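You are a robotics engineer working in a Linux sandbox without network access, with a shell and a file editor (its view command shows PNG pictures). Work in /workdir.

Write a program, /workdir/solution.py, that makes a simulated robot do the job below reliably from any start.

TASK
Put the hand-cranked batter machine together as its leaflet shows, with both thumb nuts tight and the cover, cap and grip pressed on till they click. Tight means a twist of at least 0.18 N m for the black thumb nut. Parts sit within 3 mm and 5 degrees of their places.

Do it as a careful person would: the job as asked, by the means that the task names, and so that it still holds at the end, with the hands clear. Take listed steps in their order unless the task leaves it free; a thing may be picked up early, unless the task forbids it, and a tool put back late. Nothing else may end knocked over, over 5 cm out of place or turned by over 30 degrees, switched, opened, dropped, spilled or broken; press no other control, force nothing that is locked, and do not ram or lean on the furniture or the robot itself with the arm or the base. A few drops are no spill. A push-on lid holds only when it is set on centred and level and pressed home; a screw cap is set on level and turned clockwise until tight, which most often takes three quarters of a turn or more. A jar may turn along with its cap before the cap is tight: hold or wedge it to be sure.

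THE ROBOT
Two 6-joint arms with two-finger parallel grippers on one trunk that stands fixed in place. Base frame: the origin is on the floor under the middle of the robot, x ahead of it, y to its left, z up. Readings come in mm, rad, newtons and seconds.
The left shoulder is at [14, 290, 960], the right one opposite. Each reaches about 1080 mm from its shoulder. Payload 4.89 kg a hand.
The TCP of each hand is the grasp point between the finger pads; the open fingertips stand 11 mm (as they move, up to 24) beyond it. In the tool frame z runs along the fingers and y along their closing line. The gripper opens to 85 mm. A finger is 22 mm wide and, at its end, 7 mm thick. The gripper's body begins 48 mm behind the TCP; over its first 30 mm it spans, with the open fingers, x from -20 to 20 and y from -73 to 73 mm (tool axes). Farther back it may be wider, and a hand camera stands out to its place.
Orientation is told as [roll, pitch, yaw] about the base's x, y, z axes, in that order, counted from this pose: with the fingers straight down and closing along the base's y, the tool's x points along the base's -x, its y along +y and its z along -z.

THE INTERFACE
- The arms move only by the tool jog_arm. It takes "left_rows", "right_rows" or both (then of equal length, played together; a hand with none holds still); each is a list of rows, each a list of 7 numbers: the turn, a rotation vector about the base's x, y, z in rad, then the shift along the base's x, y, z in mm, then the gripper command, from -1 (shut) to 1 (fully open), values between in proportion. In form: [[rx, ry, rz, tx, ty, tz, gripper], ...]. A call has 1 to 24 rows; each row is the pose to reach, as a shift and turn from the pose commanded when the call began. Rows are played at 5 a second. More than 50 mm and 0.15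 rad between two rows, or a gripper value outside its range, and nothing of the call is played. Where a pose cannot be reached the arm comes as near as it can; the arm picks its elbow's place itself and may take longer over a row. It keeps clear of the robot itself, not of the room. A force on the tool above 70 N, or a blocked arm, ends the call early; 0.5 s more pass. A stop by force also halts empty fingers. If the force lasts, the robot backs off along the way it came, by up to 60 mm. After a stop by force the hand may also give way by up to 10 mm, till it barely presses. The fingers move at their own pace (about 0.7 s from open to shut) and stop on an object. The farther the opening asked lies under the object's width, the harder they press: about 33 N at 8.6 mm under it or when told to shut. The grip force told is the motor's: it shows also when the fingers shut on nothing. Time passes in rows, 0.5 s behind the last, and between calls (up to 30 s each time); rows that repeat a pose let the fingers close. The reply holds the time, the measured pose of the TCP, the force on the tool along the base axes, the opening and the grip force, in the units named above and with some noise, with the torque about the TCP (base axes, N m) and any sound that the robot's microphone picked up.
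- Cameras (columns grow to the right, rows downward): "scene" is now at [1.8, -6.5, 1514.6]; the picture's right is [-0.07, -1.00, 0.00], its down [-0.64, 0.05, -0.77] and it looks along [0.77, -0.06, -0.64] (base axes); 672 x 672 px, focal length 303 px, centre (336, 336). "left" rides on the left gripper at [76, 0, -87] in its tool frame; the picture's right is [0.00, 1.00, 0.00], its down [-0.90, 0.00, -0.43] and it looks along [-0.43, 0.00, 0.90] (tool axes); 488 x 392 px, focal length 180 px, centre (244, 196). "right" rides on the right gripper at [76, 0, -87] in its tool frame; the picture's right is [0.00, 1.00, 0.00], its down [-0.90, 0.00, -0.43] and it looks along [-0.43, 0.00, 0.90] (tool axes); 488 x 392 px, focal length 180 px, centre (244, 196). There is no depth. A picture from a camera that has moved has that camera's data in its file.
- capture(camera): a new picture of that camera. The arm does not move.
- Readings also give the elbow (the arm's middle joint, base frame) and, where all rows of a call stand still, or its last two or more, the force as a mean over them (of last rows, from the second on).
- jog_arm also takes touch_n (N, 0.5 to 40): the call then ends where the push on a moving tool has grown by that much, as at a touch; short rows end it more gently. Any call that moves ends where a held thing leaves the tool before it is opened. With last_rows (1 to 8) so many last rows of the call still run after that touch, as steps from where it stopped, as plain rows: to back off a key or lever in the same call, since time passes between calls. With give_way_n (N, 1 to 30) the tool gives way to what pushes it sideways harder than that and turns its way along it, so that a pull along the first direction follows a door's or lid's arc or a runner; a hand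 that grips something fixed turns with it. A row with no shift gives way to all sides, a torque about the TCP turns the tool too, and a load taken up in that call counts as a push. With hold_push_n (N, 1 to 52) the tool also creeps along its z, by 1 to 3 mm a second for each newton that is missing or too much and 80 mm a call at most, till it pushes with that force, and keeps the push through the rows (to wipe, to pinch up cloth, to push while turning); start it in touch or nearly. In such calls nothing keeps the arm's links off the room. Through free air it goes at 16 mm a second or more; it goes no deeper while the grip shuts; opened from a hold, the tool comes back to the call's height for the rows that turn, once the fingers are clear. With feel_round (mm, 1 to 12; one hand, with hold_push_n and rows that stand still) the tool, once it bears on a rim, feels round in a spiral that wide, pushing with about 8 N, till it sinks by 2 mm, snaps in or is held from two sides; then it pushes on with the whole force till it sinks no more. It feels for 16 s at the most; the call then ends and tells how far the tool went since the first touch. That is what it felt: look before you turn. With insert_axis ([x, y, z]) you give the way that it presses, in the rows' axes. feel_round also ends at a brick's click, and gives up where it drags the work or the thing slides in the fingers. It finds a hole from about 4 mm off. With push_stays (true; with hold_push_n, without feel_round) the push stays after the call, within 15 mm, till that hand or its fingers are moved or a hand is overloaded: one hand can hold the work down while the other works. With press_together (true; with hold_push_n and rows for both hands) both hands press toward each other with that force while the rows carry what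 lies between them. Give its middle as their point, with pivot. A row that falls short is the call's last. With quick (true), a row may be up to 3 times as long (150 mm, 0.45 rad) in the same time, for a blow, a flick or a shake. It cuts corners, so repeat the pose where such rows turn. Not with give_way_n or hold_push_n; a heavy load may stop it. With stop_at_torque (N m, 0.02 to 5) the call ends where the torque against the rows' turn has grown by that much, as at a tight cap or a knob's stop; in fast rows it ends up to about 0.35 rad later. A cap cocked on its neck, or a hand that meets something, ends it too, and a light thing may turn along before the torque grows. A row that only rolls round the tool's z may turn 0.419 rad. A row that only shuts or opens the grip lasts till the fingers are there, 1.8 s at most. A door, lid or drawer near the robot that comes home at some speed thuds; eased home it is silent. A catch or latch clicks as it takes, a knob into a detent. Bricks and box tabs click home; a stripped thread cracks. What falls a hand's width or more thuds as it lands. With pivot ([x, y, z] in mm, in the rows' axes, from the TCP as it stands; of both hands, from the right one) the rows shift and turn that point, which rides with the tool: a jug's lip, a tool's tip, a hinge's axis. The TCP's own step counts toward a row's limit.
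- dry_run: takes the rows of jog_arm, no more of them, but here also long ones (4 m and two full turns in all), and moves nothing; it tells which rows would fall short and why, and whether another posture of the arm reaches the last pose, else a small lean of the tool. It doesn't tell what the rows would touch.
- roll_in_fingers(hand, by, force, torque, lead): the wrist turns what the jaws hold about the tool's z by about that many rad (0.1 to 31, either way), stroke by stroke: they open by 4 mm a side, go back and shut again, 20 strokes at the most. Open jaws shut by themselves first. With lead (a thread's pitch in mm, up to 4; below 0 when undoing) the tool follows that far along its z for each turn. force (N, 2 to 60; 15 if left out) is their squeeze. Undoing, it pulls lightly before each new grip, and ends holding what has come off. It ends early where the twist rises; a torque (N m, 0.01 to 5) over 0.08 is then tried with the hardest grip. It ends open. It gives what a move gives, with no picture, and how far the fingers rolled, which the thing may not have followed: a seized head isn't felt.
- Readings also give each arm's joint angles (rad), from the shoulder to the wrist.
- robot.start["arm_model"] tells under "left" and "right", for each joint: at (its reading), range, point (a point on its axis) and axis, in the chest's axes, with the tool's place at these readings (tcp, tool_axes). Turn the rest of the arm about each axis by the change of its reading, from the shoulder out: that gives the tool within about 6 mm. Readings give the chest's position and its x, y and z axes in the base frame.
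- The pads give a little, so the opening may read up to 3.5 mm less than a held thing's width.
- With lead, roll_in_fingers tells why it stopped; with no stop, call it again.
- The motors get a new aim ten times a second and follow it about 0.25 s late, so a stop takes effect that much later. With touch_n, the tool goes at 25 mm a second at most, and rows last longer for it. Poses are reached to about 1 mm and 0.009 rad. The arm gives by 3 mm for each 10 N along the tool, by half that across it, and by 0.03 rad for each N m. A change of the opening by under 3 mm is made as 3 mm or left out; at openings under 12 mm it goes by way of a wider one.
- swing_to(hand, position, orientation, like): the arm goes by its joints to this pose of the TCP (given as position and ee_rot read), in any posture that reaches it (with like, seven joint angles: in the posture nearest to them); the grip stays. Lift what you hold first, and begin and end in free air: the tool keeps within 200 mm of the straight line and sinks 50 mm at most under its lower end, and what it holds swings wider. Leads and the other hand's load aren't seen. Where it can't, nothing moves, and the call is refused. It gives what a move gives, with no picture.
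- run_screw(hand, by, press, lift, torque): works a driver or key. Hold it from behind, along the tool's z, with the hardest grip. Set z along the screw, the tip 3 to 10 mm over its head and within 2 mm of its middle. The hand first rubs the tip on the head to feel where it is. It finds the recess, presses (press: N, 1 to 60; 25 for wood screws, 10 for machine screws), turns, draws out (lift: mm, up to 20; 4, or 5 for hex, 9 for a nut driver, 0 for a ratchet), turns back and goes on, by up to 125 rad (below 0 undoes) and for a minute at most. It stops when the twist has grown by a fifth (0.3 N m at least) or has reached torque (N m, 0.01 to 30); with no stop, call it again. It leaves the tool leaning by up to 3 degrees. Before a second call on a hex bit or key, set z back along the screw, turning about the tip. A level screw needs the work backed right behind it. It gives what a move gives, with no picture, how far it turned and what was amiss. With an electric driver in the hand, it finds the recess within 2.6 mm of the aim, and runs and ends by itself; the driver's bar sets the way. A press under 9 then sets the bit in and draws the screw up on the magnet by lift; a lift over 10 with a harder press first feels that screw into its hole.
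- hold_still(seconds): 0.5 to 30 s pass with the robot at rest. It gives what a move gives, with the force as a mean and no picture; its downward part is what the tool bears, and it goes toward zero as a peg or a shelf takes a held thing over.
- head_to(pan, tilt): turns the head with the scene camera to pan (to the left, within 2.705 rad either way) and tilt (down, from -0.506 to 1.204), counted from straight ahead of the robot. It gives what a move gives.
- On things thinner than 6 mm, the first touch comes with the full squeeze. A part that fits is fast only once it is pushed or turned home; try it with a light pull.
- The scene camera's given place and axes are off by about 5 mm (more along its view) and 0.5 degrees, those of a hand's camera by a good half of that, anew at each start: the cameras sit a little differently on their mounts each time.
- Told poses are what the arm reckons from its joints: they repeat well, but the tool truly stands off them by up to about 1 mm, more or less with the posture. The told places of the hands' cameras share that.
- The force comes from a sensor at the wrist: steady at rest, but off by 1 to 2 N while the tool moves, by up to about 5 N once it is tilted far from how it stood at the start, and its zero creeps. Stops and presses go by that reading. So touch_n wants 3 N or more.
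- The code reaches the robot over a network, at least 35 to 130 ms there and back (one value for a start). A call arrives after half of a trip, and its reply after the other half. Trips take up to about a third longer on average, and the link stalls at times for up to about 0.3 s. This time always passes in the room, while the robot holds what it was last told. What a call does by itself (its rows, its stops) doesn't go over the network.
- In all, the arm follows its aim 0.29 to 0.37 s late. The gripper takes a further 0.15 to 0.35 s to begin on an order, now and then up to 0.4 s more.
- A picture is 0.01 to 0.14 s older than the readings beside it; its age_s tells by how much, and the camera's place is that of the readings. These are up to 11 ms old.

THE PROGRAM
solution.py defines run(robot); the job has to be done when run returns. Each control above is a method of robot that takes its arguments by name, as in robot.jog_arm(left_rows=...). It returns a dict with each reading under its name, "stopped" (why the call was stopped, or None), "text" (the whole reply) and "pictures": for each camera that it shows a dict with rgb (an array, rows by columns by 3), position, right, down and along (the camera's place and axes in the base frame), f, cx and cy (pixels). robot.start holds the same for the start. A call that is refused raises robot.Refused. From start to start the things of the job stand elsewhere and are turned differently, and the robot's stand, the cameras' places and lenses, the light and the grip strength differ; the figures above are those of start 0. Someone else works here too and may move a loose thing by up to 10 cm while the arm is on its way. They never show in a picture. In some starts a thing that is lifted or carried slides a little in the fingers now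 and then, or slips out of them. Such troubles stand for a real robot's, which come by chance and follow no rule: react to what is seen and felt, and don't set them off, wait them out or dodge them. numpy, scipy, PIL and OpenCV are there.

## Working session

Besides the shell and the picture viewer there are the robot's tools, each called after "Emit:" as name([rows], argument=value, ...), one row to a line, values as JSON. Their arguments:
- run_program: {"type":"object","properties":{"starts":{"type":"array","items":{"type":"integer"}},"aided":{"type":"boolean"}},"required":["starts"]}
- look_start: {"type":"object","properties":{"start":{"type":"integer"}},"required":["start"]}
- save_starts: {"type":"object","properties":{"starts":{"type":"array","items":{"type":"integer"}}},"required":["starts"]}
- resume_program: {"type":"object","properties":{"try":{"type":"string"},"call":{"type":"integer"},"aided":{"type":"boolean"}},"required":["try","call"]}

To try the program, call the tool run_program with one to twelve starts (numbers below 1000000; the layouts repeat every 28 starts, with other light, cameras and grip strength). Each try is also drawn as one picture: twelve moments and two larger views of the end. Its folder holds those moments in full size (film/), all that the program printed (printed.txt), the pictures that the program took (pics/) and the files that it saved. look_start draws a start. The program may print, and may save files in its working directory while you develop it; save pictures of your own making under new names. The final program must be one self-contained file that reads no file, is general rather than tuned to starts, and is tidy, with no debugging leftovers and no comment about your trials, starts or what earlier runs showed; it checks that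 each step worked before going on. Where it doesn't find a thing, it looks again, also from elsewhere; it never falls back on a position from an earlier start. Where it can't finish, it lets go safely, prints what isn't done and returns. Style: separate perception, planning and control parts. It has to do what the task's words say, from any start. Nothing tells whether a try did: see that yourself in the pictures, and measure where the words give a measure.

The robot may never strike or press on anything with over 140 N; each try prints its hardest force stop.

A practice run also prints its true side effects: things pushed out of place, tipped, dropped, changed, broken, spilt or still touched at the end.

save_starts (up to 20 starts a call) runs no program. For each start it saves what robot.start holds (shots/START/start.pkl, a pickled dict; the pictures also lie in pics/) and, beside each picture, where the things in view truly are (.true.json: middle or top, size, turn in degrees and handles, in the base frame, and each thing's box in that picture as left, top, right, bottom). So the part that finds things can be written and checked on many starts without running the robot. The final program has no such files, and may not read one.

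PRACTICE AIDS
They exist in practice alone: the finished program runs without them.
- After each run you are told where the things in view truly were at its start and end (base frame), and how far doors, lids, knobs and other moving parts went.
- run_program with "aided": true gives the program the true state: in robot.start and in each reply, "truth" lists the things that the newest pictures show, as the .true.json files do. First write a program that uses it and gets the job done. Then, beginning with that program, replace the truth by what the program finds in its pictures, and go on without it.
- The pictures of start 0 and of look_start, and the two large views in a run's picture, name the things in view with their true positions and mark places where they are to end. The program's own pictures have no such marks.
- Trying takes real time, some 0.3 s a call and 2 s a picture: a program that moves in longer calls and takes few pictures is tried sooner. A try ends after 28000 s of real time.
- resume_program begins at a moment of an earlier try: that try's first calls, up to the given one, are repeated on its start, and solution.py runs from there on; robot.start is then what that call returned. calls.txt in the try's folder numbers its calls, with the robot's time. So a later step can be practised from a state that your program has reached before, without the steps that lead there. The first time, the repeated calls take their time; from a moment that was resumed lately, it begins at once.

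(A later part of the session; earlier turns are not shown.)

```bash
cd /workdir && ls && ls w | head -80 && md5sum solution.py w/solution_039.py && wc -l src/*.py && cat w/mkprobe.py && diff -r src w/src_039 | head -300
```

```text
pics
runs
shots
solution.py
src
start0
w
a.png
all.txt
b.png
bores.pkl
build.py
c.png
d.png
dev.py
drops.pkl
drops.py
e1.py
e2.py
e3.py
e4.py
e5.py
e6.py
e7.py
e8.py
ed.py
ex.sh
exlib.py
gaps.py
last.sh
layouts.pkl
lf0.png
lf1.png
lf2.png
lib0.py
logwrap.py
m0.png
m1.png
mkprobe.py
o1.txt
o2.txt
o3.txt
o4.txt
probe_215.py
probe_pop.py
probe_pop2.py
qs.py
sheet.py
show.py
sil.npy
sil.py
sil2.py
slips.py
solution_035.py
solution_039.py
src_020
src_022
src_025
src_027
src_029
src_030
src_035
src_039
st.sh
t1.py
t10.py
t11.py
t12.py
t13.py
t14.py
t15.py
t16.py
t17.py
t18.py
t19.py
t2.py
t20.py
t21.py
t22.py
t224.py
t224b.py
t23.py
t230.py
t24.py
t25.py
t3.py
t4.py
0bb4c84212b13bf6fee45bd172a0dd2f  solution.py
0bb4c84212b13bf6fee45bd172a0dd2f  w/solution_039.py
  291 src/a_geometry.py
  308 src/b_vision.py
  347 src/c_finding.py
  287 src/d_planning.py
  136 src/e_control.py
  359 src/f_job.py
 1728 total
import sys
stand,holder,rest,n,last,lost=[eval(a) for a in sys.argv[1:7]]
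open('/workdir/w/probe.py','w').write(f'''
_RESUME = b'x'
def _resumed(self):
    P = lambda v, z=0: pose(v[0], v[1], TABLE + z, v[2] * DEG)
    B = self.bench
    B.machine[0].pose = P({stand})
    B.enter(B.of_kind('holder')[0], P({holder}))
    B.enter(B.of_kind('bridge')[0], P({rest}, 12))
    for step in STEPS[:{n}]:
        part = B.loose(step.kind)[0]
        part.pose, part.base, part.handled = self.goal(step), self.done[step.base], True
        B.machine.append(part); self.done[step.name] = part
    a = B.loose(STEPS[{n}].kind)[0]; a.handled = True
    if a.pose is None: a.pose = P({lost})
    self.unsure = self.dragged = True
    for step in STEPS[{n}:{last}]:
        self.do(step)
        for arm in self.arms.values(): self.press_again(arm)
''')
diff -r src/a_geometry.py w/src_039/a_geometry.py
202,210d201
< 
< def crank_on_edge(side):
<     """Slices of the crank as it lies on one of its edges, with the pin towards x."""
<     outline = np.c_[[-4.5, 4.5, 4.5, 25, 25, 4.5, 4.5, -4.5], [-38, -38, 23.5, 23.5, 30.5, 30.5, 35, 35]]
<     return (prism("steel", 3, 7, oblong(9, 69))[:-1] + prism("steel", 7, 12, outline * [1, side])[:-1]
<             + prism("steel", 12, 18, oblong(9, 69) - [0, 3 * side])[:-1]
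<             + prism("steel", 18, 23.5, oblong(9, 15) - [0, 27 * side])[:-1])
< 
< 
212d202
< CRANK_EDGES = {"fallen crank": 1, "other way fallen crank": -1}
218,220d207
< RESTING |= {shape: motion((-4.5, -27 * side, 12), (0, np.pi / 2, 0)) @ pose(yaw=86.8 * DEG * side)
<             for shape, side in CRANK_EDGES.items()}
< SHAPES |= {shape: crank_on_edge(side) for shape, side in CRANK_EDGES.items()}
248,249c235
<         shapes = [shape for shape in RESTING if shape.endswith(self.kind)]
<         return max(shapes, key=lambda shape: RESTING[shape][2, :3] @ self.pose[2, :3])
---
>         return ("", "fallen ", "upturned ")[round(tilt_of(self.pose) / (np.pi / 2))] + self.kind
diff -r src/c_finding.py w/src_039/c_finding.py
12c12
<                 "fallen small gear": (15, "gold", 180), **dict.fromkeys(CRANK_EDGES, (11, "steel", 360))}
---
>                 "fallen small gear": (15, "gold", 180)}
18c18
<                 "fallen nut": (180, 20), "fallen cap": (180, 20), **dict.fromkeys(CRANK_EDGES, (360, 2))}
---
>                 "fallen nut": (180, 20), "fallen cap": (180, 20)}
186,190c186
<     best, found, reach = FOUND, None, 5.0
<     if shape in CRANK_EDGES:    # a bare, slim bar: its own shadow and the rims of other things look much like it
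<         reach = 22.0
<         spots = [(score, view, frame) for score, view, frame in spots
<                  if view.shows(view.project(carry(frame, CORNERS[shape]))).mean() > 0.9]
---
>     best, found = FOUND, None
193c189
<             frame, quality = locate(view, Part(shape, frame), [], reach, trial_turns(shape))
---
>             frame, quality = locate(view, Part(shape, frame), [], yaws=trial_turns(shape))
204,206c200
<         ways += [(part.kind, feet[1], 1.0)]
<         ways += [(shape, 0.0, 0.5 if shape in CRANK_EDGES else 1.0)
<                  for shape in FALLEN_FACES if shape.endswith(part.kind)]
---
>         ways += [(part.kind, feet[1], 1.0), (f"fallen {part.kind}", 0.0, 1.0)]
diff -r src/d_planning.py w/src_039/d_planning.py
42c42
<          "cap": Seat(11, rest=1.5, slack=3.0, feel=2.5), "grip": Seat(21, rest=3.0, slack=4.0, feel=2.0)}
---
>          "cap": Seat(11, rest=1.5, slack=3.0), "grip": Seat(21, rest=3.0, slack=4.0, feel=2.0)}
75,76c75
<     "fallen beater": [Pinch(10, (81, 0, 2), leans=(0, 12, 24, 33, 47)), Pinch(7, (38, 0, 2), leans=(0, 15, 30)),
<                       Pinch(40, (0, 0, 1), leans=(0, 15, 30))],
---
>     "fallen beater": [Pinch(10, (81, 0, 2), leans=(0, 12, 24, 33, 47))],
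79,80d77
<     **{shape: [Pinch(8, (13, 27 * side, 2), leans=(38, 52)), Pinch(9, (0, -5 * side, 4), (90,), (0, 15, 30))]
<        for shape, side in CRANK_EDGES.items()},
85c82
<                   "fallen small gear": "small gear", **dict.fromkeys(CRANK_EDGES, "crank")}
---
>                   "fallen small gear": "small gear"}
diff -r src/f_job.py w/src_039/f_job.py
18,19c18
<         self.unsure = False         # of where the loose things are
<         self.dragged = False        # the meshed gears may have been turned
---
>         self.unsure = False
157d155
<             self.dragged = "right small gear" in self.done
247,250c245
<         """Leads the crank by the held grip to where the leaflet shows it.
< 
<         If the gears may have been turned, it gets there in ever smaller swings, which centre them in their play.
<         """
---
>         """Leads the crank by the held grip to where the leaflet shows it."""
253,257c248
<         start = np.arctan2(y, x)
<         widest = 10 if self.dragged or abs(start) > 5.5 * DEG else 0
<         ends = [start] + [(-1) ** size * size * DEG for size in range(widest, -1, -1)]
<         arm.play([swung(arm.aim, bridge, angle - start) for first, last in itertools.pairwise(ends)
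<                   for angle in np.linspace(first, last, 3 + int(abs(last - first) / (4 * DEG)))])
---
>         arm.move(*(swung(arm.aim, bridge, -angle) for angle in np.linspace(0, np.arctan2(y, x), 5)), step=3.0)
```

```bash
cd /workdir && cat src/f_job.py
```

```text
# ======================================================================================
# The job
# ======================================================================================

ATTEMPTS = 6
HOVER = 45.0
PITCH, FIRST_TURN, FREE_RUN, TIGHT = 1.25, 1.1, 34.0, 0.3
PRESSED = {"cover": 36.0, "cap": 0.0, "grip": 0.0}      # with the fingers this far apart


class Assembly:
    """Takes the leaflet's steps in turn, and checks each one."""

    def __init__(self, robot):
        self.arms = {side: Arm(robot, side) for side in SIDES}
        self.bench = Bench()
        self.done = {"stand": self.bench.machine[0]}
        self.unsure = False         # of where the loose things are
        self.dragged = False        # the meshed gears may have been turned

    def travel(self, arm, end, opening=None):
        """Goes over the things to a pose, with the other arm out of the way."""
        for other in self.arms.values():
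            if other is not arm:
                self.park(other)
        self.cross(arm, end, opening)

    def park(self, arm):
        if distance(arm.aim, rest_pose(arm.side)) > 10:
            self.cross(arm, rest_pose(arm.side))

    def cross(self, arm, end, opening=None):
        route = Terrain(self.bench.others(arm.part)).route(arm.hand(opening), arm.aim, end)
        if route is None:
            raise Mishap("there is no way there")
        if opening not in (None, arm.opening):
            arm.move(route[0], settle=0)
            arm.open_to(opening)
        if not arm.move(*route, end, step=30.0 if arm.part else 40.0) or distance(arm.pose, end) > 10:
            raise Mishap("the hand didn't get there")

    def survey(self, needed):
        """Looks over the table, from other places too, until the needed parts are found; gives those that aren't."""
        for round_number in range(3):
            views = []
            for side, tool in survey_poses(round_number):
                self.travel(self.arms[side], tool, WIDE_OPEN)
                views.append(self.arms[side].look(calibrate=True))
            needed = [part for part in self.bench.survey(views) if part in needed]
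            if not needed:
                break
        return needed

    def goal(self, step):
        return self.done[step.base].pose @ step.offset

    def goals(self, step):
        return like_poses(step.kind, self.goal(step))

    def plan(self, planner, part, goals):
        return planner(self.bench.others(part), {side: arm.aim for side, arm in self.arms.items()}, part, goals)

    def hover_over(self, part, goals):
        """Brings a hand over the part until a close look bears the grasp out; gives the arm and the grasp."""
        for _ in range(4):
            grasp = self.plan(plan_grasp, part, goals)
            if grasp is None:
                raise Mishap("no hand can get at it")
            arm, part.pose, tool = self.arms[grasp.hand.side], grasp.frame, grasp.frame @ grasp.hold
            self.travel(arm, raised(tool, HOVER), grasp.hand.width)
            view = arm.look()
            if part.base and not self.bench.sight(view, part.base):
                raise Mishap(f"the {part.base.kind} isn't where it was")
            reach = 20.0 if part.shape() in FALLEN_FACES else 8.0
            if not self.bench.sight(view, part, reach, trial_turns(part.shape())):
                raise Mishap("it isn't where it was")
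            if part.shape() in ("nut", "cap") and shows_bore(view, part):
                part.pose, self.unsure = part.pose @ RESTING[f"upturned {part.kind}"], False
                raise Mishap("it stands on its head")
            if part.shape() in GEAR_DISCS:
                part.pose = align_square(view, part)
            if distance(tool, part.pose @ grasp.hold) < 3.5 and angle_between(tool, part.pose @ grasp.hold) < 0.1:
                break
        return arm, grasp

    def take(self, part, goals):
        """Picks the part up; gives the arm that holds it."""
        part.handled = True
        arm, grasp = self.hover_over(part, goals)
        tool = part.pose @ grasp.hold
        arm.move(raised(tool, HOVER - 10), settle=0)
        if arm.touch(tool, force=8.0, step=5.0) and distance(arm.pose, tool) > 2:
            arm.rise(HOVER)
            raise Mishap("the fingers met something on their way down")
        if not arm.grab(part, grasp.hold, grasp.width):
            arm.open_to(grasp.hand.width)
            arm.rise(HOVER)
            raise Mishap("the fingers didn't close on it as they should")
        view = arm.look()
        expected = part.at(at_height(view.tool @ inverse(grasp.hold), part.pose[2, 3]))
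        arm.hold = inverse(locate_gripped(view, expected, self.bench.others(part))) @ view.tool
        arm.draw_up(BLADE + 15 if part.shape() == "beater" else 15)
        return arm

    def setting(self, arm, goals):
        """The goal in which the held part is to end."""
        terrain = Terrain(self.bench.others(arm.part))
        cost, frame = plan_setting(terrain, arm.hand(), arm.part.kind, arm.hold, goals)
        if cost == np.inf:
            raise Mishap("the hand can't set it in as it is held")
        return frame

    def hold_seen(self, arm, view):
        """How the held part sits in the fingers in this view, in which it is then masked."""
        held = arm.part.at(view.tool @ inverse(arm.hold))
        held.pose = locate_carried(view, held, self.bench.others(arm.part), arm.width)
        view.mask_part(held)
        return inverse(held.pose) @ view.tool

    def line_up(self, arm, step):
        """Looks at the held part and its seat together, and brings it over the seat; gives its goal."""
        base = self.done[step.base]
        goal = self.setting(arm, self.goals(step))
        turn = inverse(self.goal(step)) @ goal
        self.travel(arm, plan_look(Terrain(self.bench.others(arm.part)), arm.hand(), step.kind, arm.hold, goal))
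        view = arm.look()
        arm.hold = self.hold_seen(arm, view)
        if not self.bench.sight_machine(view, arm.part):
            raise Mishap("the machine isn't where it was")
        if base.kind == "beater":
            self.bench.sight(view, base, reach=3.0)
        if base.kind == "crank":
            self.bench.sight_crank(view, base)
        goal = self.goal(step) @ turn
        note("goal", fmt(goal), "tool", fmt(goal @ arm.hold @ FINGERS_DOWN))
        above = raised(goal, SEATS[step.kind].entry + 15) @ arm.hold
        arm.move(at_height(above, max(arm.aim[2, 3], above[2, 3])), step=20.0, settle=0)
        arm.move(above, step=20.0)
        return goal

    def lower(self, arm, resting, doubtful):
        """Lowers the held part, feeling for its seat if it stops short or that is in doubt; tells whether it is in.

        A look shows whether it has been pushed up between the fingers instead.
        """
        def gap():
            note("gap", (arm.load_pose() - resting)[:3, 3].round(1))
            return (arm.load_pose() - resting)[2, 3]

        seat = SEATS[arm.part.kind]
        if not arm.touch(raised(resting, -6) @ arm.hold):
            return False
        if 0.6 < gap() < seat.slack + 0.7:
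            arm.push(7.0)
        if doubtful or gap() > seat.slack:
            arm.push(8.0, feel_round=seat.feel)
            self.dragged = "right small gear" in self.done
        if not seat.rest:
            holds = arm.hold, self.hold_seen(arm, arm.look())
            arm.hold = max(holds, key=lambda hold: (arm.pose @ inverse(hold))[2, 3])
        return -5 < gap() < seat.slack + 0.7

    def set_in(self, arm, step):
        """Brings the held part into its seat; gives the pose in which it is to end."""
        threaded = step.kind == "nut"
        for again in (False, True, True):
            goal = self.line_up(arm, step)
            above, resting = arm.aim, raised(goal, SEATS[step.kind].rest)
            if self.lower(arm, resting, threaded and again) and (not threaded or self.start_thread(arm)):
                return goal
            arm.draw_up(above[2, 3] - arm.pose[2, 3])
        raise Mishap("it doesn't go in")

    def start_thread(self, arm):
        """Turns the held nut under a light push; tells whether its thread has taken."""
        turn = [swung(arm.aim, arm.load_pose(), -angle) for angle in np.linspace(0, FIRST_TURN, 10)]
        arm.push(5.0, *itertools.takewhile(lambda tool: Posture(arm.side, tool).reachable, turn))
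        return arm.tug()

    def screw_down(self, arm):
        """Runs the held nut down its stud in long strokes and tightens it."""
        x, y, z = raised(arm.part.pose, SEATS["nut"].rest)[:3, 3]
        turned_by, width = FIRST_TURN, arm.width
        arm.let_go()
        start = tool_pose(x, y, z + 3 + fingertip(width), yaw_of(arm.aim @ FINGERS_DOWN))
        arm.move(start)
        running = True
        while running and turned_by < FREE_RUN - 0.5:
            arm.roll(min(arm.roll_range) + 0.15)
            arm.open_to(width - 4.5)
            if abs(arm.width - width) > 2.5:
                arm.open_to(width + 14)
                raise Mishap("it has left its stud")
            angle = min(max(arm.roll_range) - 0.15, FREE_RUN - turned_by)
            running = arm.roll(angle, PITCH * angle / (2 * np.pi), stop_at_torque=0.1)
            turned_by += angle
            arm.open_to(width + 12)
        if not any(arm.twist(25.0, PITCH, TIGHT) for _ in range(2)):
            raise Mishap("it doesn't get tight")
        note("run down", round(distance(start, arm.pose), 1))
        if distance(start, arm.pose) < SEATS["nut"].rest - 3:
            arm.twist(-31.0, PITCH, 2 * TIGHT)
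            arm.open_to(width + 14)
            raise Mishap("it binds before it is down")

    def press_home(self, arm, part):
        """Presses on the part with the fingertips, harder and harder, until it clicks; tells whether it did."""
        opening = PRESSED[part.kind]
        x, y, z = carry(part.pose, (0, 0, CORNERS[part.kind][:, 2].max()))
        tool = tool_pose(x, y, z + fingertip(opening), yaw_of(arm.aim @ FINGERS_DOWN))
        arm.move(at_height(tool, max(arm.aim[2, 3], tool[2, 3] + 10)))
        arm.open_to(opening)
        arm.move(raised(tool, 10), step=15.0)
        arm.touch(raised(tool, -3), force=4.0)
        note("press from", round((arm.pose - tool)[2, 3], 1))
        for force in (15, 25, 35, 45, 52):
            if not arm.clicked:
                arm.push(force)
        arm.rise(30)
        arm.open_to(opening + 50)
        return arm.clicked

    def ease_up(self, arm, part):
        """Gives a clipped part a light tug and lowers it again, for a catch that has sprung takes only from above."""
        pinch = PINCHES[part.kind][0]
        x, y, z = carry(part.pose, pinch.tips)
        tool = tool_pose(x, y, z + fingertip(pinch.width), yaw_of(self.done["bridge"].pose))
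        self.travel(arm, raised(tool, HOVER), min(WIDE_OPEN, pinch.width + 24))
        if not arm.touch(tool, force=8.0, step=5.0):
            arm.open_to(pinch.width - 10)
            arm.tug()
            arm.touch(tool)
            arm.let_go()
        arm.rise(35)

    def press_again(self, arm):
        """Presses the clipped parts on anew in turn, until whatever was heard to spring off has clicked again."""
        for part in 2 * self.bench.machine:
            if arm.pops and part.kind in PRESSED:
                arm.clicked = False
                self.ease_up(arm, part)
                if arm.clicked or self.press_home(arm, part):
                    print(f"{part.kind}: it sprang off and was pressed on again")
                    arm.pops -= 1

    def lead_crank(self, arm):
        """Leads the crank by the held grip to where the leaflet shows it.

        If the gears may have been turned, it gets there in ever smaller swings, which centre them in their play.
        """
        bridge = self.done["bridge"].pose
        x, y, _ = (inverse(bridge) @ arm.load_pose())[:3, 3]
        start = np.arctan2(y, x)
        widest = 10 if self.dragged or abs(start) > 5.5 * DEG else 0
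        ends = [start] + [(-1) ** size * size * DEG for size in range(widest, -1, -1)]
        arm.play([swung(arm.aim, bridge, angle - start) for first, last in itertools.pairwise(ends)
                  for angle in np.linspace(first, last, 3 + int(abs(last - first) / (4 * DEG)))])

    def check_seated(self, arm, part):
        """The pose in which a look finds the part that was set in."""
        frame, quality = locate(arm.look(), part, self.bench.machine, reach=3.0)
        note("seated", part.kind, fmt(frame), "q %.2f off %.1f %.1f" % (quality, distance(frame, part.pose), angle_between(frame, part.pose) / DEG))
        if quality < FOUND or distance(frame, part.pose) > 7 or angle_between(frame, part.pose) > 6 * DEG:
            raise Mishap("it isn't in its place")
        return frame

    def make_ready(self, step, part):
        """Sets a part down anew for as long as it can't go straight to its seat."""
        for _ in range(4):
            detour = self.plan(plan_detour, part, self.goals(step))
            if not detour:
                return
            arm = self.take(part, detour)
            part.pose, part.base = self.setting(arm, detour), None
            self.set_down(arm)
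        raise Mishap("no hand can bring it to its seat")

    def put_on(self, step, part):
        self.unsure = True
        self.make_ready(step, part)
        arm = self.take(part, self.goals(step))
        arm.clicked = False
        goal = self.set_in(arm, step)
        if step.kind == "grip":
            self.lead_crank(arm)
        part.pose, part.base, self.unsure = pose(*(arm.load_pose() - goal)[:2, 3]) @ goal, None, False
        if step.kind == "nut":
            self.screw_down(arm)
        else:
            arm.let_go()
        arm.rise(35)
        if step.kind in PRESSED and not (arm.clicked or self.press_home(arm, part)):
            raise Mishap("it doesn't click")
        part.pose = goal @ pose(yaw=yaw_of(inverse(goal) @ self.check_seated(arm, part)))
        part.base = self.done[step.base]
        self.bench.machine.append(part)
        self.done[step.name] = part

    def set_down(self, arm):
        """Sets the held part down in the pose that is noted for it, feeling for its slot if it has one."""
        tool = arm.part.pose @ arm.hold
        self.travel(arm, raised(tool, SEATS[arm.part.kind].entry + 10))
        arm.touch(raised(tool, -5), step=3.0)
        if arm.part.base and distance(arm.pose, tool) > 5:
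            arm.push(8.0, feel_round=4.0)
        arm.let_go()
        arm.rise(HOVER)

    def free_hands(self):
        """Puts a held part back where it was, or on a free place if the hand can't get there."""
        for arm in self.arms.values():
            if part := arm.part:
                terrain = Terrain(self.bench.others(part))
                if not terrain.route(arm.hand(), arm.aim, raised(part.pose @ arm.hold, SEATS[part.kind].entry + 10)):
                    part.pose, part.base = self.setting(arm, terrain.free_poses(part.shape(), part.pose)), None
                self.set_down(arm)

    def do(self, step):
        """Takes a step, starting it afresh after a mishap; a part that is not on the table is sought at its seat."""
        part = min(self.bench.loose(step.kind), key=lambda part: distance(part.pose, self.goal(step)))
        for _ in range(ATTEMPTS):
            note("step", step.kind, step.name, self)
            try:
                self.free_hands()
                if self.unsure and part in self.survey([self.bench.landmark(), part]):
                    part.pose, part.base = raised(self.goal(step), SEATS[step.kind].rest), None
                return self.put_on(step, part)
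            except Mishap as mishap:
                print(f"{step.name}: {mishap}")
        raise Mishap(f"the {step.name} failed {ATTEMPTS} times")

    def build(self):
        missing = self.survey(list(self.bench.parts))
        if missing:
            raise Mishap("nowhere to be seen: " + ", ".join(part.kind for part in missing))
        for step in STEPS:
            self.do(step)
            for arm in self.arms.values():
                self.press_again(arm)

    def left_to_do(self):
        sprung = ["pressing home a part that sprang off" for arm in self.arms.values() if arm.pops]
        return [step.name for step in STEPS if step.name not in self.done] + sprung

    def withdraw(self):
        self.free_hands()
        for arm in self.arms.values():
            self.park(arm)


def run(robot):
    assembly = Assembly(robot)
    for stage in (assembly.build, assembly.withdraw):
        try:
            stage()
        except (Mishap, robot.Refused) as reason:
            print(f"Stopped: {reason}")
    left = assembly.left_to_do()
    print("Not done: " + ", ".join(left) if left else "The batter machine is together.")
```

```bash
cd /workdir && python w/mkprobe.py "(785,-40,-87)" "(905,-386,-62)" "(928,237,-95)" 4 5 "(0,0,0)" && python w/build.py dev w/probe.py && ls runs | tail -15 && cat w/build.py
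```

```text
036_start215
037_start215
038_start215
039_start222
039_start224
039_start225
039_start227
039_start228
039_start229
039_start230
039_start231
039_start232
039_start233
039_start234
039_start235
"""build.py dev [extra.py] | final | resume RUN STEPNAME [extra.py]"""
import sys,glob,re,pickle,base64
src=''.join(open(f).read() for f in sorted(glob.glob('/workdir/src/[a-f]*.py')))
mode=sys.argv[1];extra=''.join(open(f).read() for f in sys.argv[2:] if f.endswith('.py'))
if mode=='final': src=''.join(l for l in src.splitlines(True) if not l.lstrip().startswith('note('))
else:
    src+=open('/workdir/w/logwrap.py').read()
    if mode=='resume':
        d=sorted(glob.glob(f'/workdir/runs/{sys.argv[2]}*'))[0];log,fits=pickle.load(open(d+'/log.pkl','rb'))
        key,S=[f for f in fits if isinstance(f[0],tuple) and f[0][1]==sys.argv[3]][0]
        n=max(int(l[1:].split()[0]) for l in open(d+'/calls_log.txt') if l[0]=='#' and 'capture' not in l and int(l[1:].split()[0])<=key[2])
        src+='_BASE=%d\n_RESUME=%r\n'%(n,base64.b64encode(pickle.dumps(S)));print('resume',d[9:],'call',n)
    src+=extra
open('/workdir/solution.py','w').write(src);compile(src,'s','exec')
```

```bash
cd /workdir && cat src/d_planning.py src/e_control.py
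```

```text
# ======================================================================================
# Planning: the steps, the grasps, and the ways over the things on the table
# ======================================================================================

class Step(NamedTuple):
    """A step of the leaflet: a kind of part goes to an offset from the part of an earlier step."""
    name: str
    kind: str
    base: str
    offset: np.ndarray


STEPS = [
    Step("bowl", "bowl", "stand", pose(z=BASE_TOP)),
    Step("bridge", "bridge", "stand", pose(z=SHOULDER)),
    Step("left thumb nut", "nut", "bridge", pose(-POST_X, 0, PLATE)),
    Step("right thumb nut", "nut", "bridge", pose(POST_X, 0, PLATE)),
    Step("left beater", "beater", "bridge", pose(-SLOT_X, 0, PLATE)),
    Step("right beater", "beater", "bridge", pose(SLOT_X, 0, PLATE)),
    Step("left small gear", "small gear", "left beater", pose(z=COLLAR, yaw=np.pi)),
    Step("right small gear", "small gear", "right beater", pose(z=COLLAR)),
    Step("large gear", "large gear", "bridge", pose(z=PLATE)),
    Step("cover", "cover", "bridge", pose(z=PLATE)),
    Step("crank", "crank", "large gear", pose(z=HUB_TOP)),
    Step("cap", "cap", "large gear", pose(0.3, 0, CAP_FOOT)),
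    Step("grip", "grip", "crank", pose(CRANK_LENGTH, 0, CRANK_TOP)),
]


class Seat(NamedTuple):
    """How a kind of part goes in."""
    entry: float            # the height over its place at which it meets its seat
    rest: float = 0.0       # the height at which it rests until it is screwed or pressed home
    stand_off: float = 0.0  # the share of the camera's way to the seat that the hand goes for a look
    slack: float = 1.8      # how far above its rest it may stop and yet be in
    feel: float = 4.0       # how widely it may feel round without dragging its seat along


SEATS = {"bowl": Seat(8, stand_off=1.0), "bridge": Seat(22, stand_off=0.4), "nut": Seat(12, rest=7.5),
         "beater": Seat(BLADE), "small gear": Seat(20, slack=3.0), "large gear": Seat(15, stand_off=0.3),
         "cover": Seat(25, rest=1.3, stand_off=0.6), "crank": Seat(20, slack=3.5),
         "cap": Seat(11, rest=1.5, slack=3.0, feel=2.5), "grip": Seat(21, rest=3.0, slack=4.0, feel=2.0)}


class Pinch(NamedTuple):
    """A place to take a part by."""
    width: float            # between the fingers
    tips: tuple             # where the fingers end, in the frame of its shape
    yaws: tuple = (0,)      # of the hand on the part, in degrees; each also turned by half a turn
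    leans: tuple = (0,)     # in degrees; each either way
    flare: float = 0.0      # of the wall between the fingers, in degrees

    def holds(self):
        """The tool's poses in that frame; leaning fingers take the part nearer to their lower corner."""
        for yaw, flip, lean in itertools.product(self.yaws, (0, np.pi), np.unique(np.outer(self.leans, (DEG, -DEG)))):
            aside = np.clip(13 * np.sin(lean), -6, 6)
            yield (motion(self.tips + (11 - abs(aside)) * abs(np.sin(lean)) * UP, (self.flare * DEG, 0, 0))
                   @ tool_pose(0, 0, 0, yaw * DEG + flip, lean) @ pose(-aside, 0, -fingertip(self.width)))


# The surest pinch comes first.
PINCHES = {
    "bowl": [Pinch(4, (0, -77, 69), flare=4.5)],
    "bridge": [Pinch(74, (0, 0, -5), leans=(0, 10)), Pinch(74, (0, 0, 1.5))],
    "nut": [Pinch(27.5, (0, 0, 4)), Pinch(27.5, (0, 0, 7.5)), Pinch(27.5, (0, 0, 3), leans=(10, 20, 35))],
    "beater": [Pinch(10, (0, 0, 5.5), (0, 90), (0, 10, 20, 30))],
    "small gear": [Pinch(31, (0, 0, 2), tuple(range(10, 180, 20)), (0, 10, 20, 35))],
    "large gear": [Pinch(10, (0, 0, 30), (0, 90), (0, 10, 25))],
    "cover": [Pinch(68.5, (0, 0, 8), (0, 12, -12), (0, 15)), Pinch(68.5, (0, 0, 14), (0, 24, -24), (0, 15, 25)),
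              *(Pinch(42, (x, 0, 10), leans=(0, 15, 25)) for x in (-SLOT_X - 2, SLOT_X + 2))],
    "crank": [Pinch(15, (25, 0, 1.5), leans=(0, 10, 20)), Pinch(24, (0, 0, 1.5), (0, 15, -15), (0, 10, 20)),
              Pinch(8, (CRANK_LENGTH, 0, 11), (0, 30, 60, 90, 120, 150), (0, 15))],
    "cap": [Pinch(19, (0, 0, 2.5), leans=(0, 10, 20, 28, 40))],
    "grip": [Pinch(25, (0, 0, 14), leans=(0, 15, 25))],
    "fallen beater": [Pinch(10, (81, 0, 2), leans=(0, 12, 24, 33, 47)), Pinch(7, (38, 0, 2), leans=(0, 15, 30)),
                      Pinch(40, (0, 0, 1), leans=(0, 15, 30))],
    "fallen grip": [Pinch(25, (6.5, 0, 2), leans=(0, 15, 24, 33, 42))],
    "fallen small gear": [Pinch(31, (0, 0, 3), leans=(0, 22, 38, 52)), Pinch(12, (0, 0, 12), (90,), (0, 15, 30))],
    **{shape: [Pinch(8, (13, 27 * side, 2), leans=(38, 52)), Pinch(9, (0, -5 * side, 4), (90,), (0, 15, 30))]
       for shape, side in CRANK_EDGES.items()},
    **{f"{way} {kind}": [Pinch(width, (0, 0, 2), leans=(0, 12, 22, 38, 52))]
       for way in ("fallen", "upturned") for kind, width in (("nut", 27.5), ("cap", 19))},
}
QUARTER_TURNED = {"upturned nut": "fallen nut", "fallen nut": "nut", "upturned cap": "fallen cap", "fallen cap": "cap",
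                  "fallen small gear": "small gear", **dict.fromkeys(CRANK_EDGES, "crank")}
SIDES = {"left": 1, "right": -1}
WIDE_OPEN, LONGEST_STRETCH, WIDEST_ROLL = 85.0, 805.0, 2.9


def rest_pose(side):
    return tool_pose(520, 400 * SIDES[side], 1030)


def survey_poses(round_number):
    """Places from which to look over the table; each round looks from somewhere else."""
    shift, sideways, yaw = [(0, 0, 0), (-70, -60, 0.5), (-20, 70, -0.5)][round_number]
    return [(side, tool_pose(x + shift, y + sideways, 1030, yaw)) for side, x, y in
            (("right", 780, -150), ("right", 880, -350), ("left", 800, 20), ("left", 780, 200))]


class Posture:
    """The arm behind a tool pose: its heading, stretch and last joint's roll, and its wrist's links."""

    def __init__(self, side, tool):
        shoulder = np.array([60, 420 * SIDES[side], 960])
        wrist = carry(tool, (0, 0, -242))
        x, y, _ = wrist - shoulder
        self.heading = np.arctan2(y, x) + SIDES[side] * np.arcsin(min(1, 134 / np.hypot(x, y)))
        across = pose(yaw=self.heading)[:3, 1]
        link = unit(np.cross(tool[:3, 2], across))
        corner = wrist - 100 * link
        forearm = corner + 134 * SIDES[side] * across
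        self.stretch = np.linalg.norm(forearm - shoulder)
        self.roll = abs(np.arctan2(link @ tool[:3, 1], -link @ tool[:3, 0]))
        self.reachable = (300 < self.stretch < LONGEST_STRETCH and self.roll < WIDEST_ROLL
                          and abs(tool[:3, 2] @ across) < 0.8)
        self.links = np.linspace([wrist, corner, forearm], [corner, forearm, 0.7 * forearm + 0.3 * shoulder],
                                 4).reshape(-1, 3)


@functools.lru_cache
def hand_spheres(width):
    """Points on the gripper and its camera, and spheres that fill its body: rows of x, y, z and radius."""
    points = [(x, *point) for half, corners in hand_links(width) for x in (-half, 0, half)
              for point in along_outline(cv2.convexHull(np.float32(corners))[:, 0], 8)]
    for low, high in (((66, -14, -118), (101, 14, -83)), ((-55, -16, -120), (-32, 16, -82))):
        points += itertools.product(*np.linspace(low, high, 4).T)
    return np.array([(*point, 0) for point in points] + [(0, 0, z, 40) for z in range(-220, -99, 20)])


@functools.lru_cache
def surface(kind):
    points = np.array([(*point, z) for z, _, _, outlines in SHAPES[kind] for point in along_outline(outlines[0], 8)])
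    return points[np.unique(points // 8, axis=0, return_index=True)[1]]


class Hand(NamedTuple):
    """A hand as the planner sees it: its opening, and the surface of its load in the tool frame."""
    side: str
    width: float
    load: np.ndarray = np.zeros((0, 3))


class Terrain:
    """The things on the table as solid down to it, with the distance to them from all places above it."""

    CELL, HEIGHT = np.array([4.0, 4.0, 2.0]), 300.0
    ORIGIN = np.r_[WORK_AREA[0], TABLE]

    def __init__(self, parts):
        ground = np.full(((WORK_AREA[1] - WORK_AREA[0] + [120, 0]) / self.CELL[:2]).astype(int), -1, np.float32)
        lines = [(carry(part.pose, np.c_[line, np.full(len(line), z)]) - self.ORIGIN) / self.CELL
                 for part in parts for z, _, _, outlines in SHAPES[part.kind] for line in outlines]
        for line in sorted(lines, key=lambda line: line[:, 2].max()):
            cv2.fillPoly(ground, [np.round(line[:, 1::-1]).astype(np.int32)], float(line[:, 2].max()) + 0.5)
        free = np.arange(self.HEIGHT / self.CELL[2]) > ground[..., None]
        self.space = ndimage.distance_transform_edt(free, sampling=self.CELL)

    def spheres(self, hand, tool):
        own, links = hand_spheres(round(hand.width)), Posture(hand.side, tool).links
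        return (np.r_[carry(tool, np.r_[own[:, :3], hand.load]), links],
                np.r_[own[:, 3], np.zeros(len(hand.load)), np.full(len(links), 55)])

    def gaps(self, points):
        index = np.clip(np.round((points - self.ORIGIN) / self.CELL), 0, np.array(self.space.shape) - 1).astype(int)
        return self.space[tuple(index.T)] + np.maximum(points[:, 2] - TABLE - self.HEIGHT, 0)

    def room(self, hand, tool):
        """The least distance from the hand and its wrist to any thing; only the fingertips may near the table."""
        points, radii = self.spheres(hand, tool)
        margins = np.maximum(0.1 * np.linalg.norm(points - tool[:3, 3], axis=1) - 4, 0.5)
        return float((self.gaps(points) - radii).min()) if np.all(points[:, 2] - radii > TABLE + margins) else 0.0

    def free_poses(self, shape, near):
        """For each yaw, a part's pose well inside the table's edges, with room about it and near another pose."""
        places = np.array(list(itertools.product(range(670, 830, 15), range(-380, 290, 15), [TABLE])))
        poses = []
        for yaw in (np.arange(90, 271, 15) if shape in FALLEN_FACES else np.arange(0, 360, 15)) * DEG:
            points = places[:, None] + carry(pose(yaw=yaw), surface(shape))
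            room = self.gaps(points.reshape(-1, 3)).reshape(len(places), -1).min(1) * (points[..., 0].min(1) > 600)
            best = np.argmax(np.minimum(room, 55) - 0.08 * np.linalg.norm(places - near[:3, 3], axis=1))
            if room[best] > 8:
                poses.append(pose(*places[best], yaw) @ RESTING[shape])
        return poses

    def lifted(self, hand, tool, margin=25.0):
        """The pose raised until it has a margin to all things and to the table."""
        points, radii = self.spheres(hand, tool)
        lift = max(0.0, TABLE + margin - points[:, 2].min())
        while (self.gaps(points + lift * UP) - radii).min() < margin:
            lift += 4
        return raised(tool, lift)

    def route(self, hand, start, end):
        """Poses that lead from above the start to above the end, bowed towards the robot if need be; or None."""
        yaws, leans = [], []
        for tool in (start, end):
            heading = Posture(hand.side, tool).heading
            yaws.append(heading + wrap(yaw_of(tool @ FINGERS_DOWN) - heading))
            leans.append(inverse(pose(*tool[:3, 3], yaws[-1])) @ tool)
        for margin, bow in itertools.product((25, 14), (0, 60, 130, 220)):
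            shares = np.linspace(0, 1, 2 + int(max((distance(start, end) + 3 * bow) / 15, np.ptp(yaws) / 0.12)))
            line = [pose(-bow * np.sin(np.pi * share)) @ motion(between(start, end, share)[:3, 3])
                    @ pose(yaw=np.interp(share, (0, 1), yaws)) @ between(*leans, share) for share in shares]
            heights = np.array([self.lifted(hand, tool, margin)[2, 3] for tool in line])
            heights = np.minimum(np.maximum.accumulate(heights), np.maximum.accumulate(heights[::-1])[::-1])
            route = [at_height(tool, height) for tool, height in zip(line, ndimage.maximum_filter1d(heights, 3))]
            if all(Posture(hand.side, tool).reachable for tool in route[1:]):
                return route
        return None


class Grasp(NamedTuple):
    """The hand as it comes down, the part's pose, the tool's pose in the part's frame, and the width there."""
    hand: Hand
    frame: np.ndarray
    hold: np.ndarray
    width: float


def awkwardness(terrain, hand, tool, lift):
    """The cost of a pose from which the hand must be able to look down and to rise; infinite where it can't."""
    lean = tilt_of(tool @ FINGERS_DOWN)
    if lean > 70 * DEG or (tool @ NOMINAL_MOUNT - tool)[2, 3] < 15:
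        return np.inf
    low, high = Posture(hand.side, tool), Posture(hand.side, raised(tool, lift))
    if not (low.reachable and high.reachable) or low.roll > WIDEST_ROLL - 0.1:
        return np.inf
    room = terrain.room(hand, tool)
    if room < 3:
        return np.inf
    return (0.01 * max(0, 25 - room) ** 2 + max(0, 9 - room) + 0.5 * low.roll + max(0, high.stretch - 740) / 25
            + 4 * lean + 10 * max(0, lean - 0.9))


def plan_setting(terrain, hand, kind, hold, goals):
    """The cost and the pose of the goal in which a part is best set down, with room to let go."""
    hand = Hand(hand.side, min(WIDE_OPEN, hand.width + 14))
    if not goals or SEATS[kind].rest and not Posture(hand.side, tool_pose(*raised(goals[0], 90)[:3, 3])).reachable:
        return np.inf, None
    clear = 8 if goals[0][2, 3] < TABLE + BASE_TOP - 1 else 20
    return min(((awkwardness(terrain, hand, raised(goal @ hold, clear), SEATS[kind].entry + 30), goal)
                for goal in goals), key=lambda way: way[0])


def plan_look(terrain, hand, kind, hold, goal):
    """The tool's pose for a look at the seat, past the part in the hand."""
    over = terrain.lifted(hand, goal @ hold)
    for share in np.linspace(SEATS[kind].stand_off, 0, 6):
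        tool = terrain.lifted(hand, pose(*share * (goal - over @ NOMINAL_MOUNT)[:2, 3]) @ over)
        if Posture(hand.side, raised(tool, 20)).stretch < LONGEST_STRETCH - 15:
            return tool
    return over


def plan_grasp(others, tools, part, goals):
    """The best grasp that takes a part to one of the goals, or None; tools tells where each hand is now."""
    terrain, shape = Terrain(others), part.shape()
    surroundings = Terrain([other for other in others if other is not part.base]) if part.base else terrain
    ways = []
    for (rank, pinch), side in itertools.product(enumerate(PINCHES[shape]), tools):
        for hold in inverse(RESTING[shape]) @ list(pinch.holds()):
            setting_cost, goal = plan_setting(terrain, Hand(side, pinch.width), part.kind, hold, goals)
            for frame, slack in itertools.product(like_poses(shape, part.pose), (24, 14)):
                hand, tool = Hand(side, min(WIDE_OPEN, pinch.width + slack)), frame @ hold
                cost = (setting_cost + awkwardness(surroundings, hand, tool, BLADE + 30 if part.base else 60)
                        + distance(tools[side], tool) / 400 + 0.6 * angle_between(tools[side], tool))
                if cost < np.inf:
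                    ways.append((cost + 2 * rank - slack / 10, Grasp(hand, frame, hold, pinch.width), goal))
    for _, grasp, goal in sorted(ways, key=lambda way: way[0])[:40]:
        loaded = Hand(grasp.hand.side, grasp.width, carry(inverse(grasp.hold), surface(part.kind)))
        if terrain.route(loaded, grasp.frame @ grasp.hold, goal @ grasp.hold):
            note("plan", shape, grasp.hand[:2], fmt(grasp.frame @ grasp.hold @ FINGERS_DOWN), "room %.0f cost %.1f set" % (surroundings.room(grasp.hand, grasp.frame @ grasp.hold), _), fmt(goal @ grasp.hold @ FINGERS_DOWN))
            return grasp
    return None


def plan_detour(others, tools, part, goals):
    """The poses on a free place by way of which a part has to go, if it can't go straight to the goals.

    A small part that has landed wrongly gets a quarter turn towards upright, where there is room for that.
    """
    terrain, shape = Terrain(others), part.shape()
    detour = terrain.free_poses(QUARTER_TURNED[shape], part.pose) if shape in QUARTER_TURNED else []
    return detour if plan_grasp(others, tools, part, detour or goals) else terrain.free_poses(shape, part.pose)


# ======================================================================================
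# Control: one arm's moves
# ======================================================================================

class Mishap(Exception):
    """Something went wrong that another try may put right."""


class Arm:
    """One arm with its gripper and camera, and the part that it holds."""

    ROWS, TURN_STEP, ROLL_STEP = 24, 0.14, 0.41
    GIVE = np.array([0.15, 0.15, 0.45])     # mm for each newton

    def __init__(self, robot, side):
        self.robot, self.side = robot, side
        self.mounts = []
        self.opening = WIDE_OPEN
        self.part, self.hold = None, None
        self.clicked, self.pops = False, 0
        self.read(robot.start)
        self.aim, self.readings = self.pose, 1

    def read(self, reply):
        self.pose = motion(reply[f"{self.side}_position"],
                           Rotation.from_euler("xyz", reply[f"{self.side}_ee_rot"]).as_rotvec()) @ FINGERS_DOWN
        self.width, self.force = reply[f"{self.side}_width"], np.array(reply[f"{self.side}_force"])
        self.roll_range = reply.get(f"{self.side} joints allow a turn about the tool's z of", (0.0, 0.0))
        self.clicked |= any(sound in str(reply.get("heard")) for sound in ("snap", "click"))
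        self.pops += str(reply.get("heard")).count("pop")

    def hand(self, opening=None):
        if self.part:
            return Hand(self.side, self.width, carry(inverse(self.hold), surface(self.part.kind)))
        return Hand(self.side, self.opening if opening is None else opening)

    def play(self, poses, **options):
        """Plays poses as rows; tells whether they all ran.

        Rows count from the commanded pose, which is kept track of as the aim: each reading lies a little
        off it, so it is averaged over them, and taken anew when a call ends elsewhere.
        """
        grip = float(np.clip(2 * self.opening / WIDE_OPEN - 1, -1, 1))
        for first in range(0, len(poses), self.ROWS):
            batch = poses[first:first + self.ROWS]
            rows = [np.r_[turn_between(self.aim, each), (each - self.aim)[:3, 3], grip].tolist() for each in batch]
            if not self.jog(rows, batch[-1], **options):
                return False
        return True

    def jog(self, rows, end, **options):
        reply = self.robot.jog_arm(**{f"{self.side}_rows": rows}, **options)
        self.read(reply)
        elsewhere = reply["stopped"] or "hold_push_n" in options or distance(end, self.pose) > 2.5
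        self.readings = 1 if elsewhere else min(self.readings + 1, 8)
        self.aim = between(end, self.pose, 1 / self.readings)
        if self.part and self.width < self.opening + 1.2:
            self.let_go()
            raise Mishap("it slipped out of the fingers")
        return not reply["stopped"]

    def move(self, *waypoints, step=40.0, settle=1, **options):
        """Goes through the waypoints at an even pace of this step a row."""
        points = [self.aim, *waypoints]
        times = np.cumsum([0] + [max(distance(a, b) / step, angle_between(a, b) / self.TURN_STEP, 1e-6)
                                 for a, b in zip(points, points[1:])])
        stations = np.interp(np.linspace(0, times[-1], int(np.ceil(times[-1])) + 1)[1:-1], times, range(len(points)))
        poses = [between(points[int(station)], points[int(station) + 1], station % 1) for station in stations]
        return self.play(poses + [points[-1]] * (1 + settle), **options)

    def rise(self, height):
        return self.move(raised(self.aim, height), step=15.0)

    def touch(self, end, force=5.0, step=2.0):
        """Goes towards a pose until it touches something; tells whether it did."""
        return not self.move(end, step=step, settle=0, touch_n=force)

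    def open_to(self, opening):
        self.opening = min(opening, WIDE_OPEN)
        self.play([self.aim])

    def grab(self, part, hold, width):
        """Shuts the fingers as far as a firm grip needs; tells whether they hold something of this width."""
        self.open_to(max(0.0, width - 10))
        if abs(self.width - width) < 2.5:
            self.part, self.hold = part, hold
        return self.part is not None

    def let_go(self):
        self.part = None
        self.open_to(self.width + 14)

    def push(self, force, *waypoints, **options):
        """Pushes down with a force, on the spot or through waypoints, and eases off."""
        self.move(self.aim, *waypoints, settle=3, hold_push_n=force, insert_axis=[0, 0, -1], **options)
        if np.linalg.norm(self.force) > 2.5:
            self.aim = motion(-self.GIVE * self.force) @ self.pose
            self.move(self.pose)

    def tug(self):
        """Pulls lightly upwards; tells whether that was resisted."""
        start = self.pose
        return self.touch(raised(start, 6), step=1.5) and distance(start, self.pose) < 2.5

    def draw_up(self, height):
        """Lifts the held part, or lets go of it if it is stuck."""
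        if self.touch(raised(self.aim, height), force=12.0, step=5.0):
            self.let_go()
            self.rise(35)
            raise Mishap("it is stuck")

    def load_pose(self):
        return self.pose @ inverse(self.hold)

    def roll(self, angle, sink=0.0, **options):
        """Rolls the upright hand clockwise, as seen from above, while it sinks."""
        shares = np.linspace(0, 1, int(abs(angle) / self.ROLL_STEP) + 2)[1:]
        rows = [[0.0, 0.0, -angle * share, 0.0, 0.0, -sink * share, 2 * self.opening / WIDE_OPEN - 1]
                for share in shares]
        return self.jog(np.array(rows).tolist(), raised(swung(self.aim, self.aim, -angle), -sink), **options)

    def twist(self, angle, lead, torque):
        """Turns what is between the fingers, stroke by stroke; tells whether the torque was reached."""
        reply = self.robot.roll_in_fingers(hand=self.side, by=angle, lead=lead, torque=torque)
        self.read(reply)
        self.aim, self.readings, self.opening = self.pose, 1, self.width
        return "torque asked for" in str(reply["stopped"])

    def look(self, calibrate=False):
        """A new view; with the fingers wide open it can also show how the camera sits on the hand."""
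        picture = self.robot.capture(camera=self.side)["pictures"][self.side]
        if calibrate:
            self.mounts.append(find_mount(picture))
        return View(picture, max(self.mounts, key=lambda found: found[1])[0], self.width)
```

Emit:
resume_program(try="039_start222", call=156)

```text
start 222: the program ran to its end; ended at 567 s after 58 calls; force stops 0; side effects: none; picture: runs/040_start222/film.png
truly, at the start (base frame, mm): batter machine stand middle [785.0, -40.0, 813.0], turned -87.0 degrees; enamel batter bowl middle [714.0, 263.0, 786.0], turned -105.0 degrees; gear bridge middle [928.0, 237.0, 762.0], turned -95.0 degrees; paddle beater middle [886.0, -351.0, 809.0], turned -62.0 degrees; small gear middle [657.0, -257.0, 746.0], turned -123.0 degrees; paddle beater middle [924.0, -422.0, 809.0], turned -62.0 degrees; small gear middle [722.0, -203.0, 746.0], turned -82.0 degrees; large gear middle [647.0, -339.0, 764.0], turned -111.0 degrees; crank arm middle [644.0, 80.0, 755.0], turned -123.0 degrees; black thumb nut middle [641.0, 2.0, 748.0], turned -76.0 degrees; black thumb nut middle [681.0, -47.0, 748.0], turned -96.0 degrees; gear cover middle [761.0, -354.0, 754.0], turned -114.0 degrees; red hub cap middle [794.0, -256.0, 747.0], turned -90.0 degrees; wooden crank grip middle [647.0, -129.0, 758.0], turned -103.0 degrees; beater holder middle [905.0, -386.0, 792.0], turned -62.0 degrees
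truly, at the end (base frame, mm): batter machine stand middle [785.0, -40.0, 813.0], turned -87.0 degrees; enamel batter bowl middle [784.0, -40.0, 802.0], turned -158.0 degrees; gear bridge middle [785.0, -41.0, 874.0], turned -87.0 degrees; paddle beater middle [783.0, 0.0, 839.0], turned -87.0 degrees; small gear middle [657.0, -257.0, 746.0], turned -123.0 degrees; paddle beater middle [924.0, -422.0, 809.0], turned -62.0 degrees; small gear middle [722.0, -203.0, 746.0], turned -82.0 degrees; large gear middle [647.0, -339.0, 764.0], turned -111.0 degrees; crank arm middle [644.0, 80.0, 755.0], turned -123.0 degrees; black thumb nut middle [790.0, -144.0, 882.0], turned -29.0 degrees; black thumb nut middle [780.0, 64.0, 882.0], turned -120.0 degrees; gear cover middle [761.0, -354.0, 754.0], turned -114.0 degrees; red hub cap middle [794.0, -256.0, 747.0], turned -90.0 degrees; wooden crank grip middle [647.0, -129.0, 758.0], turned -103.0 degrees
Not done: right beater, left small gear, right small gear, large gear, cover, crank, cap, grip
```

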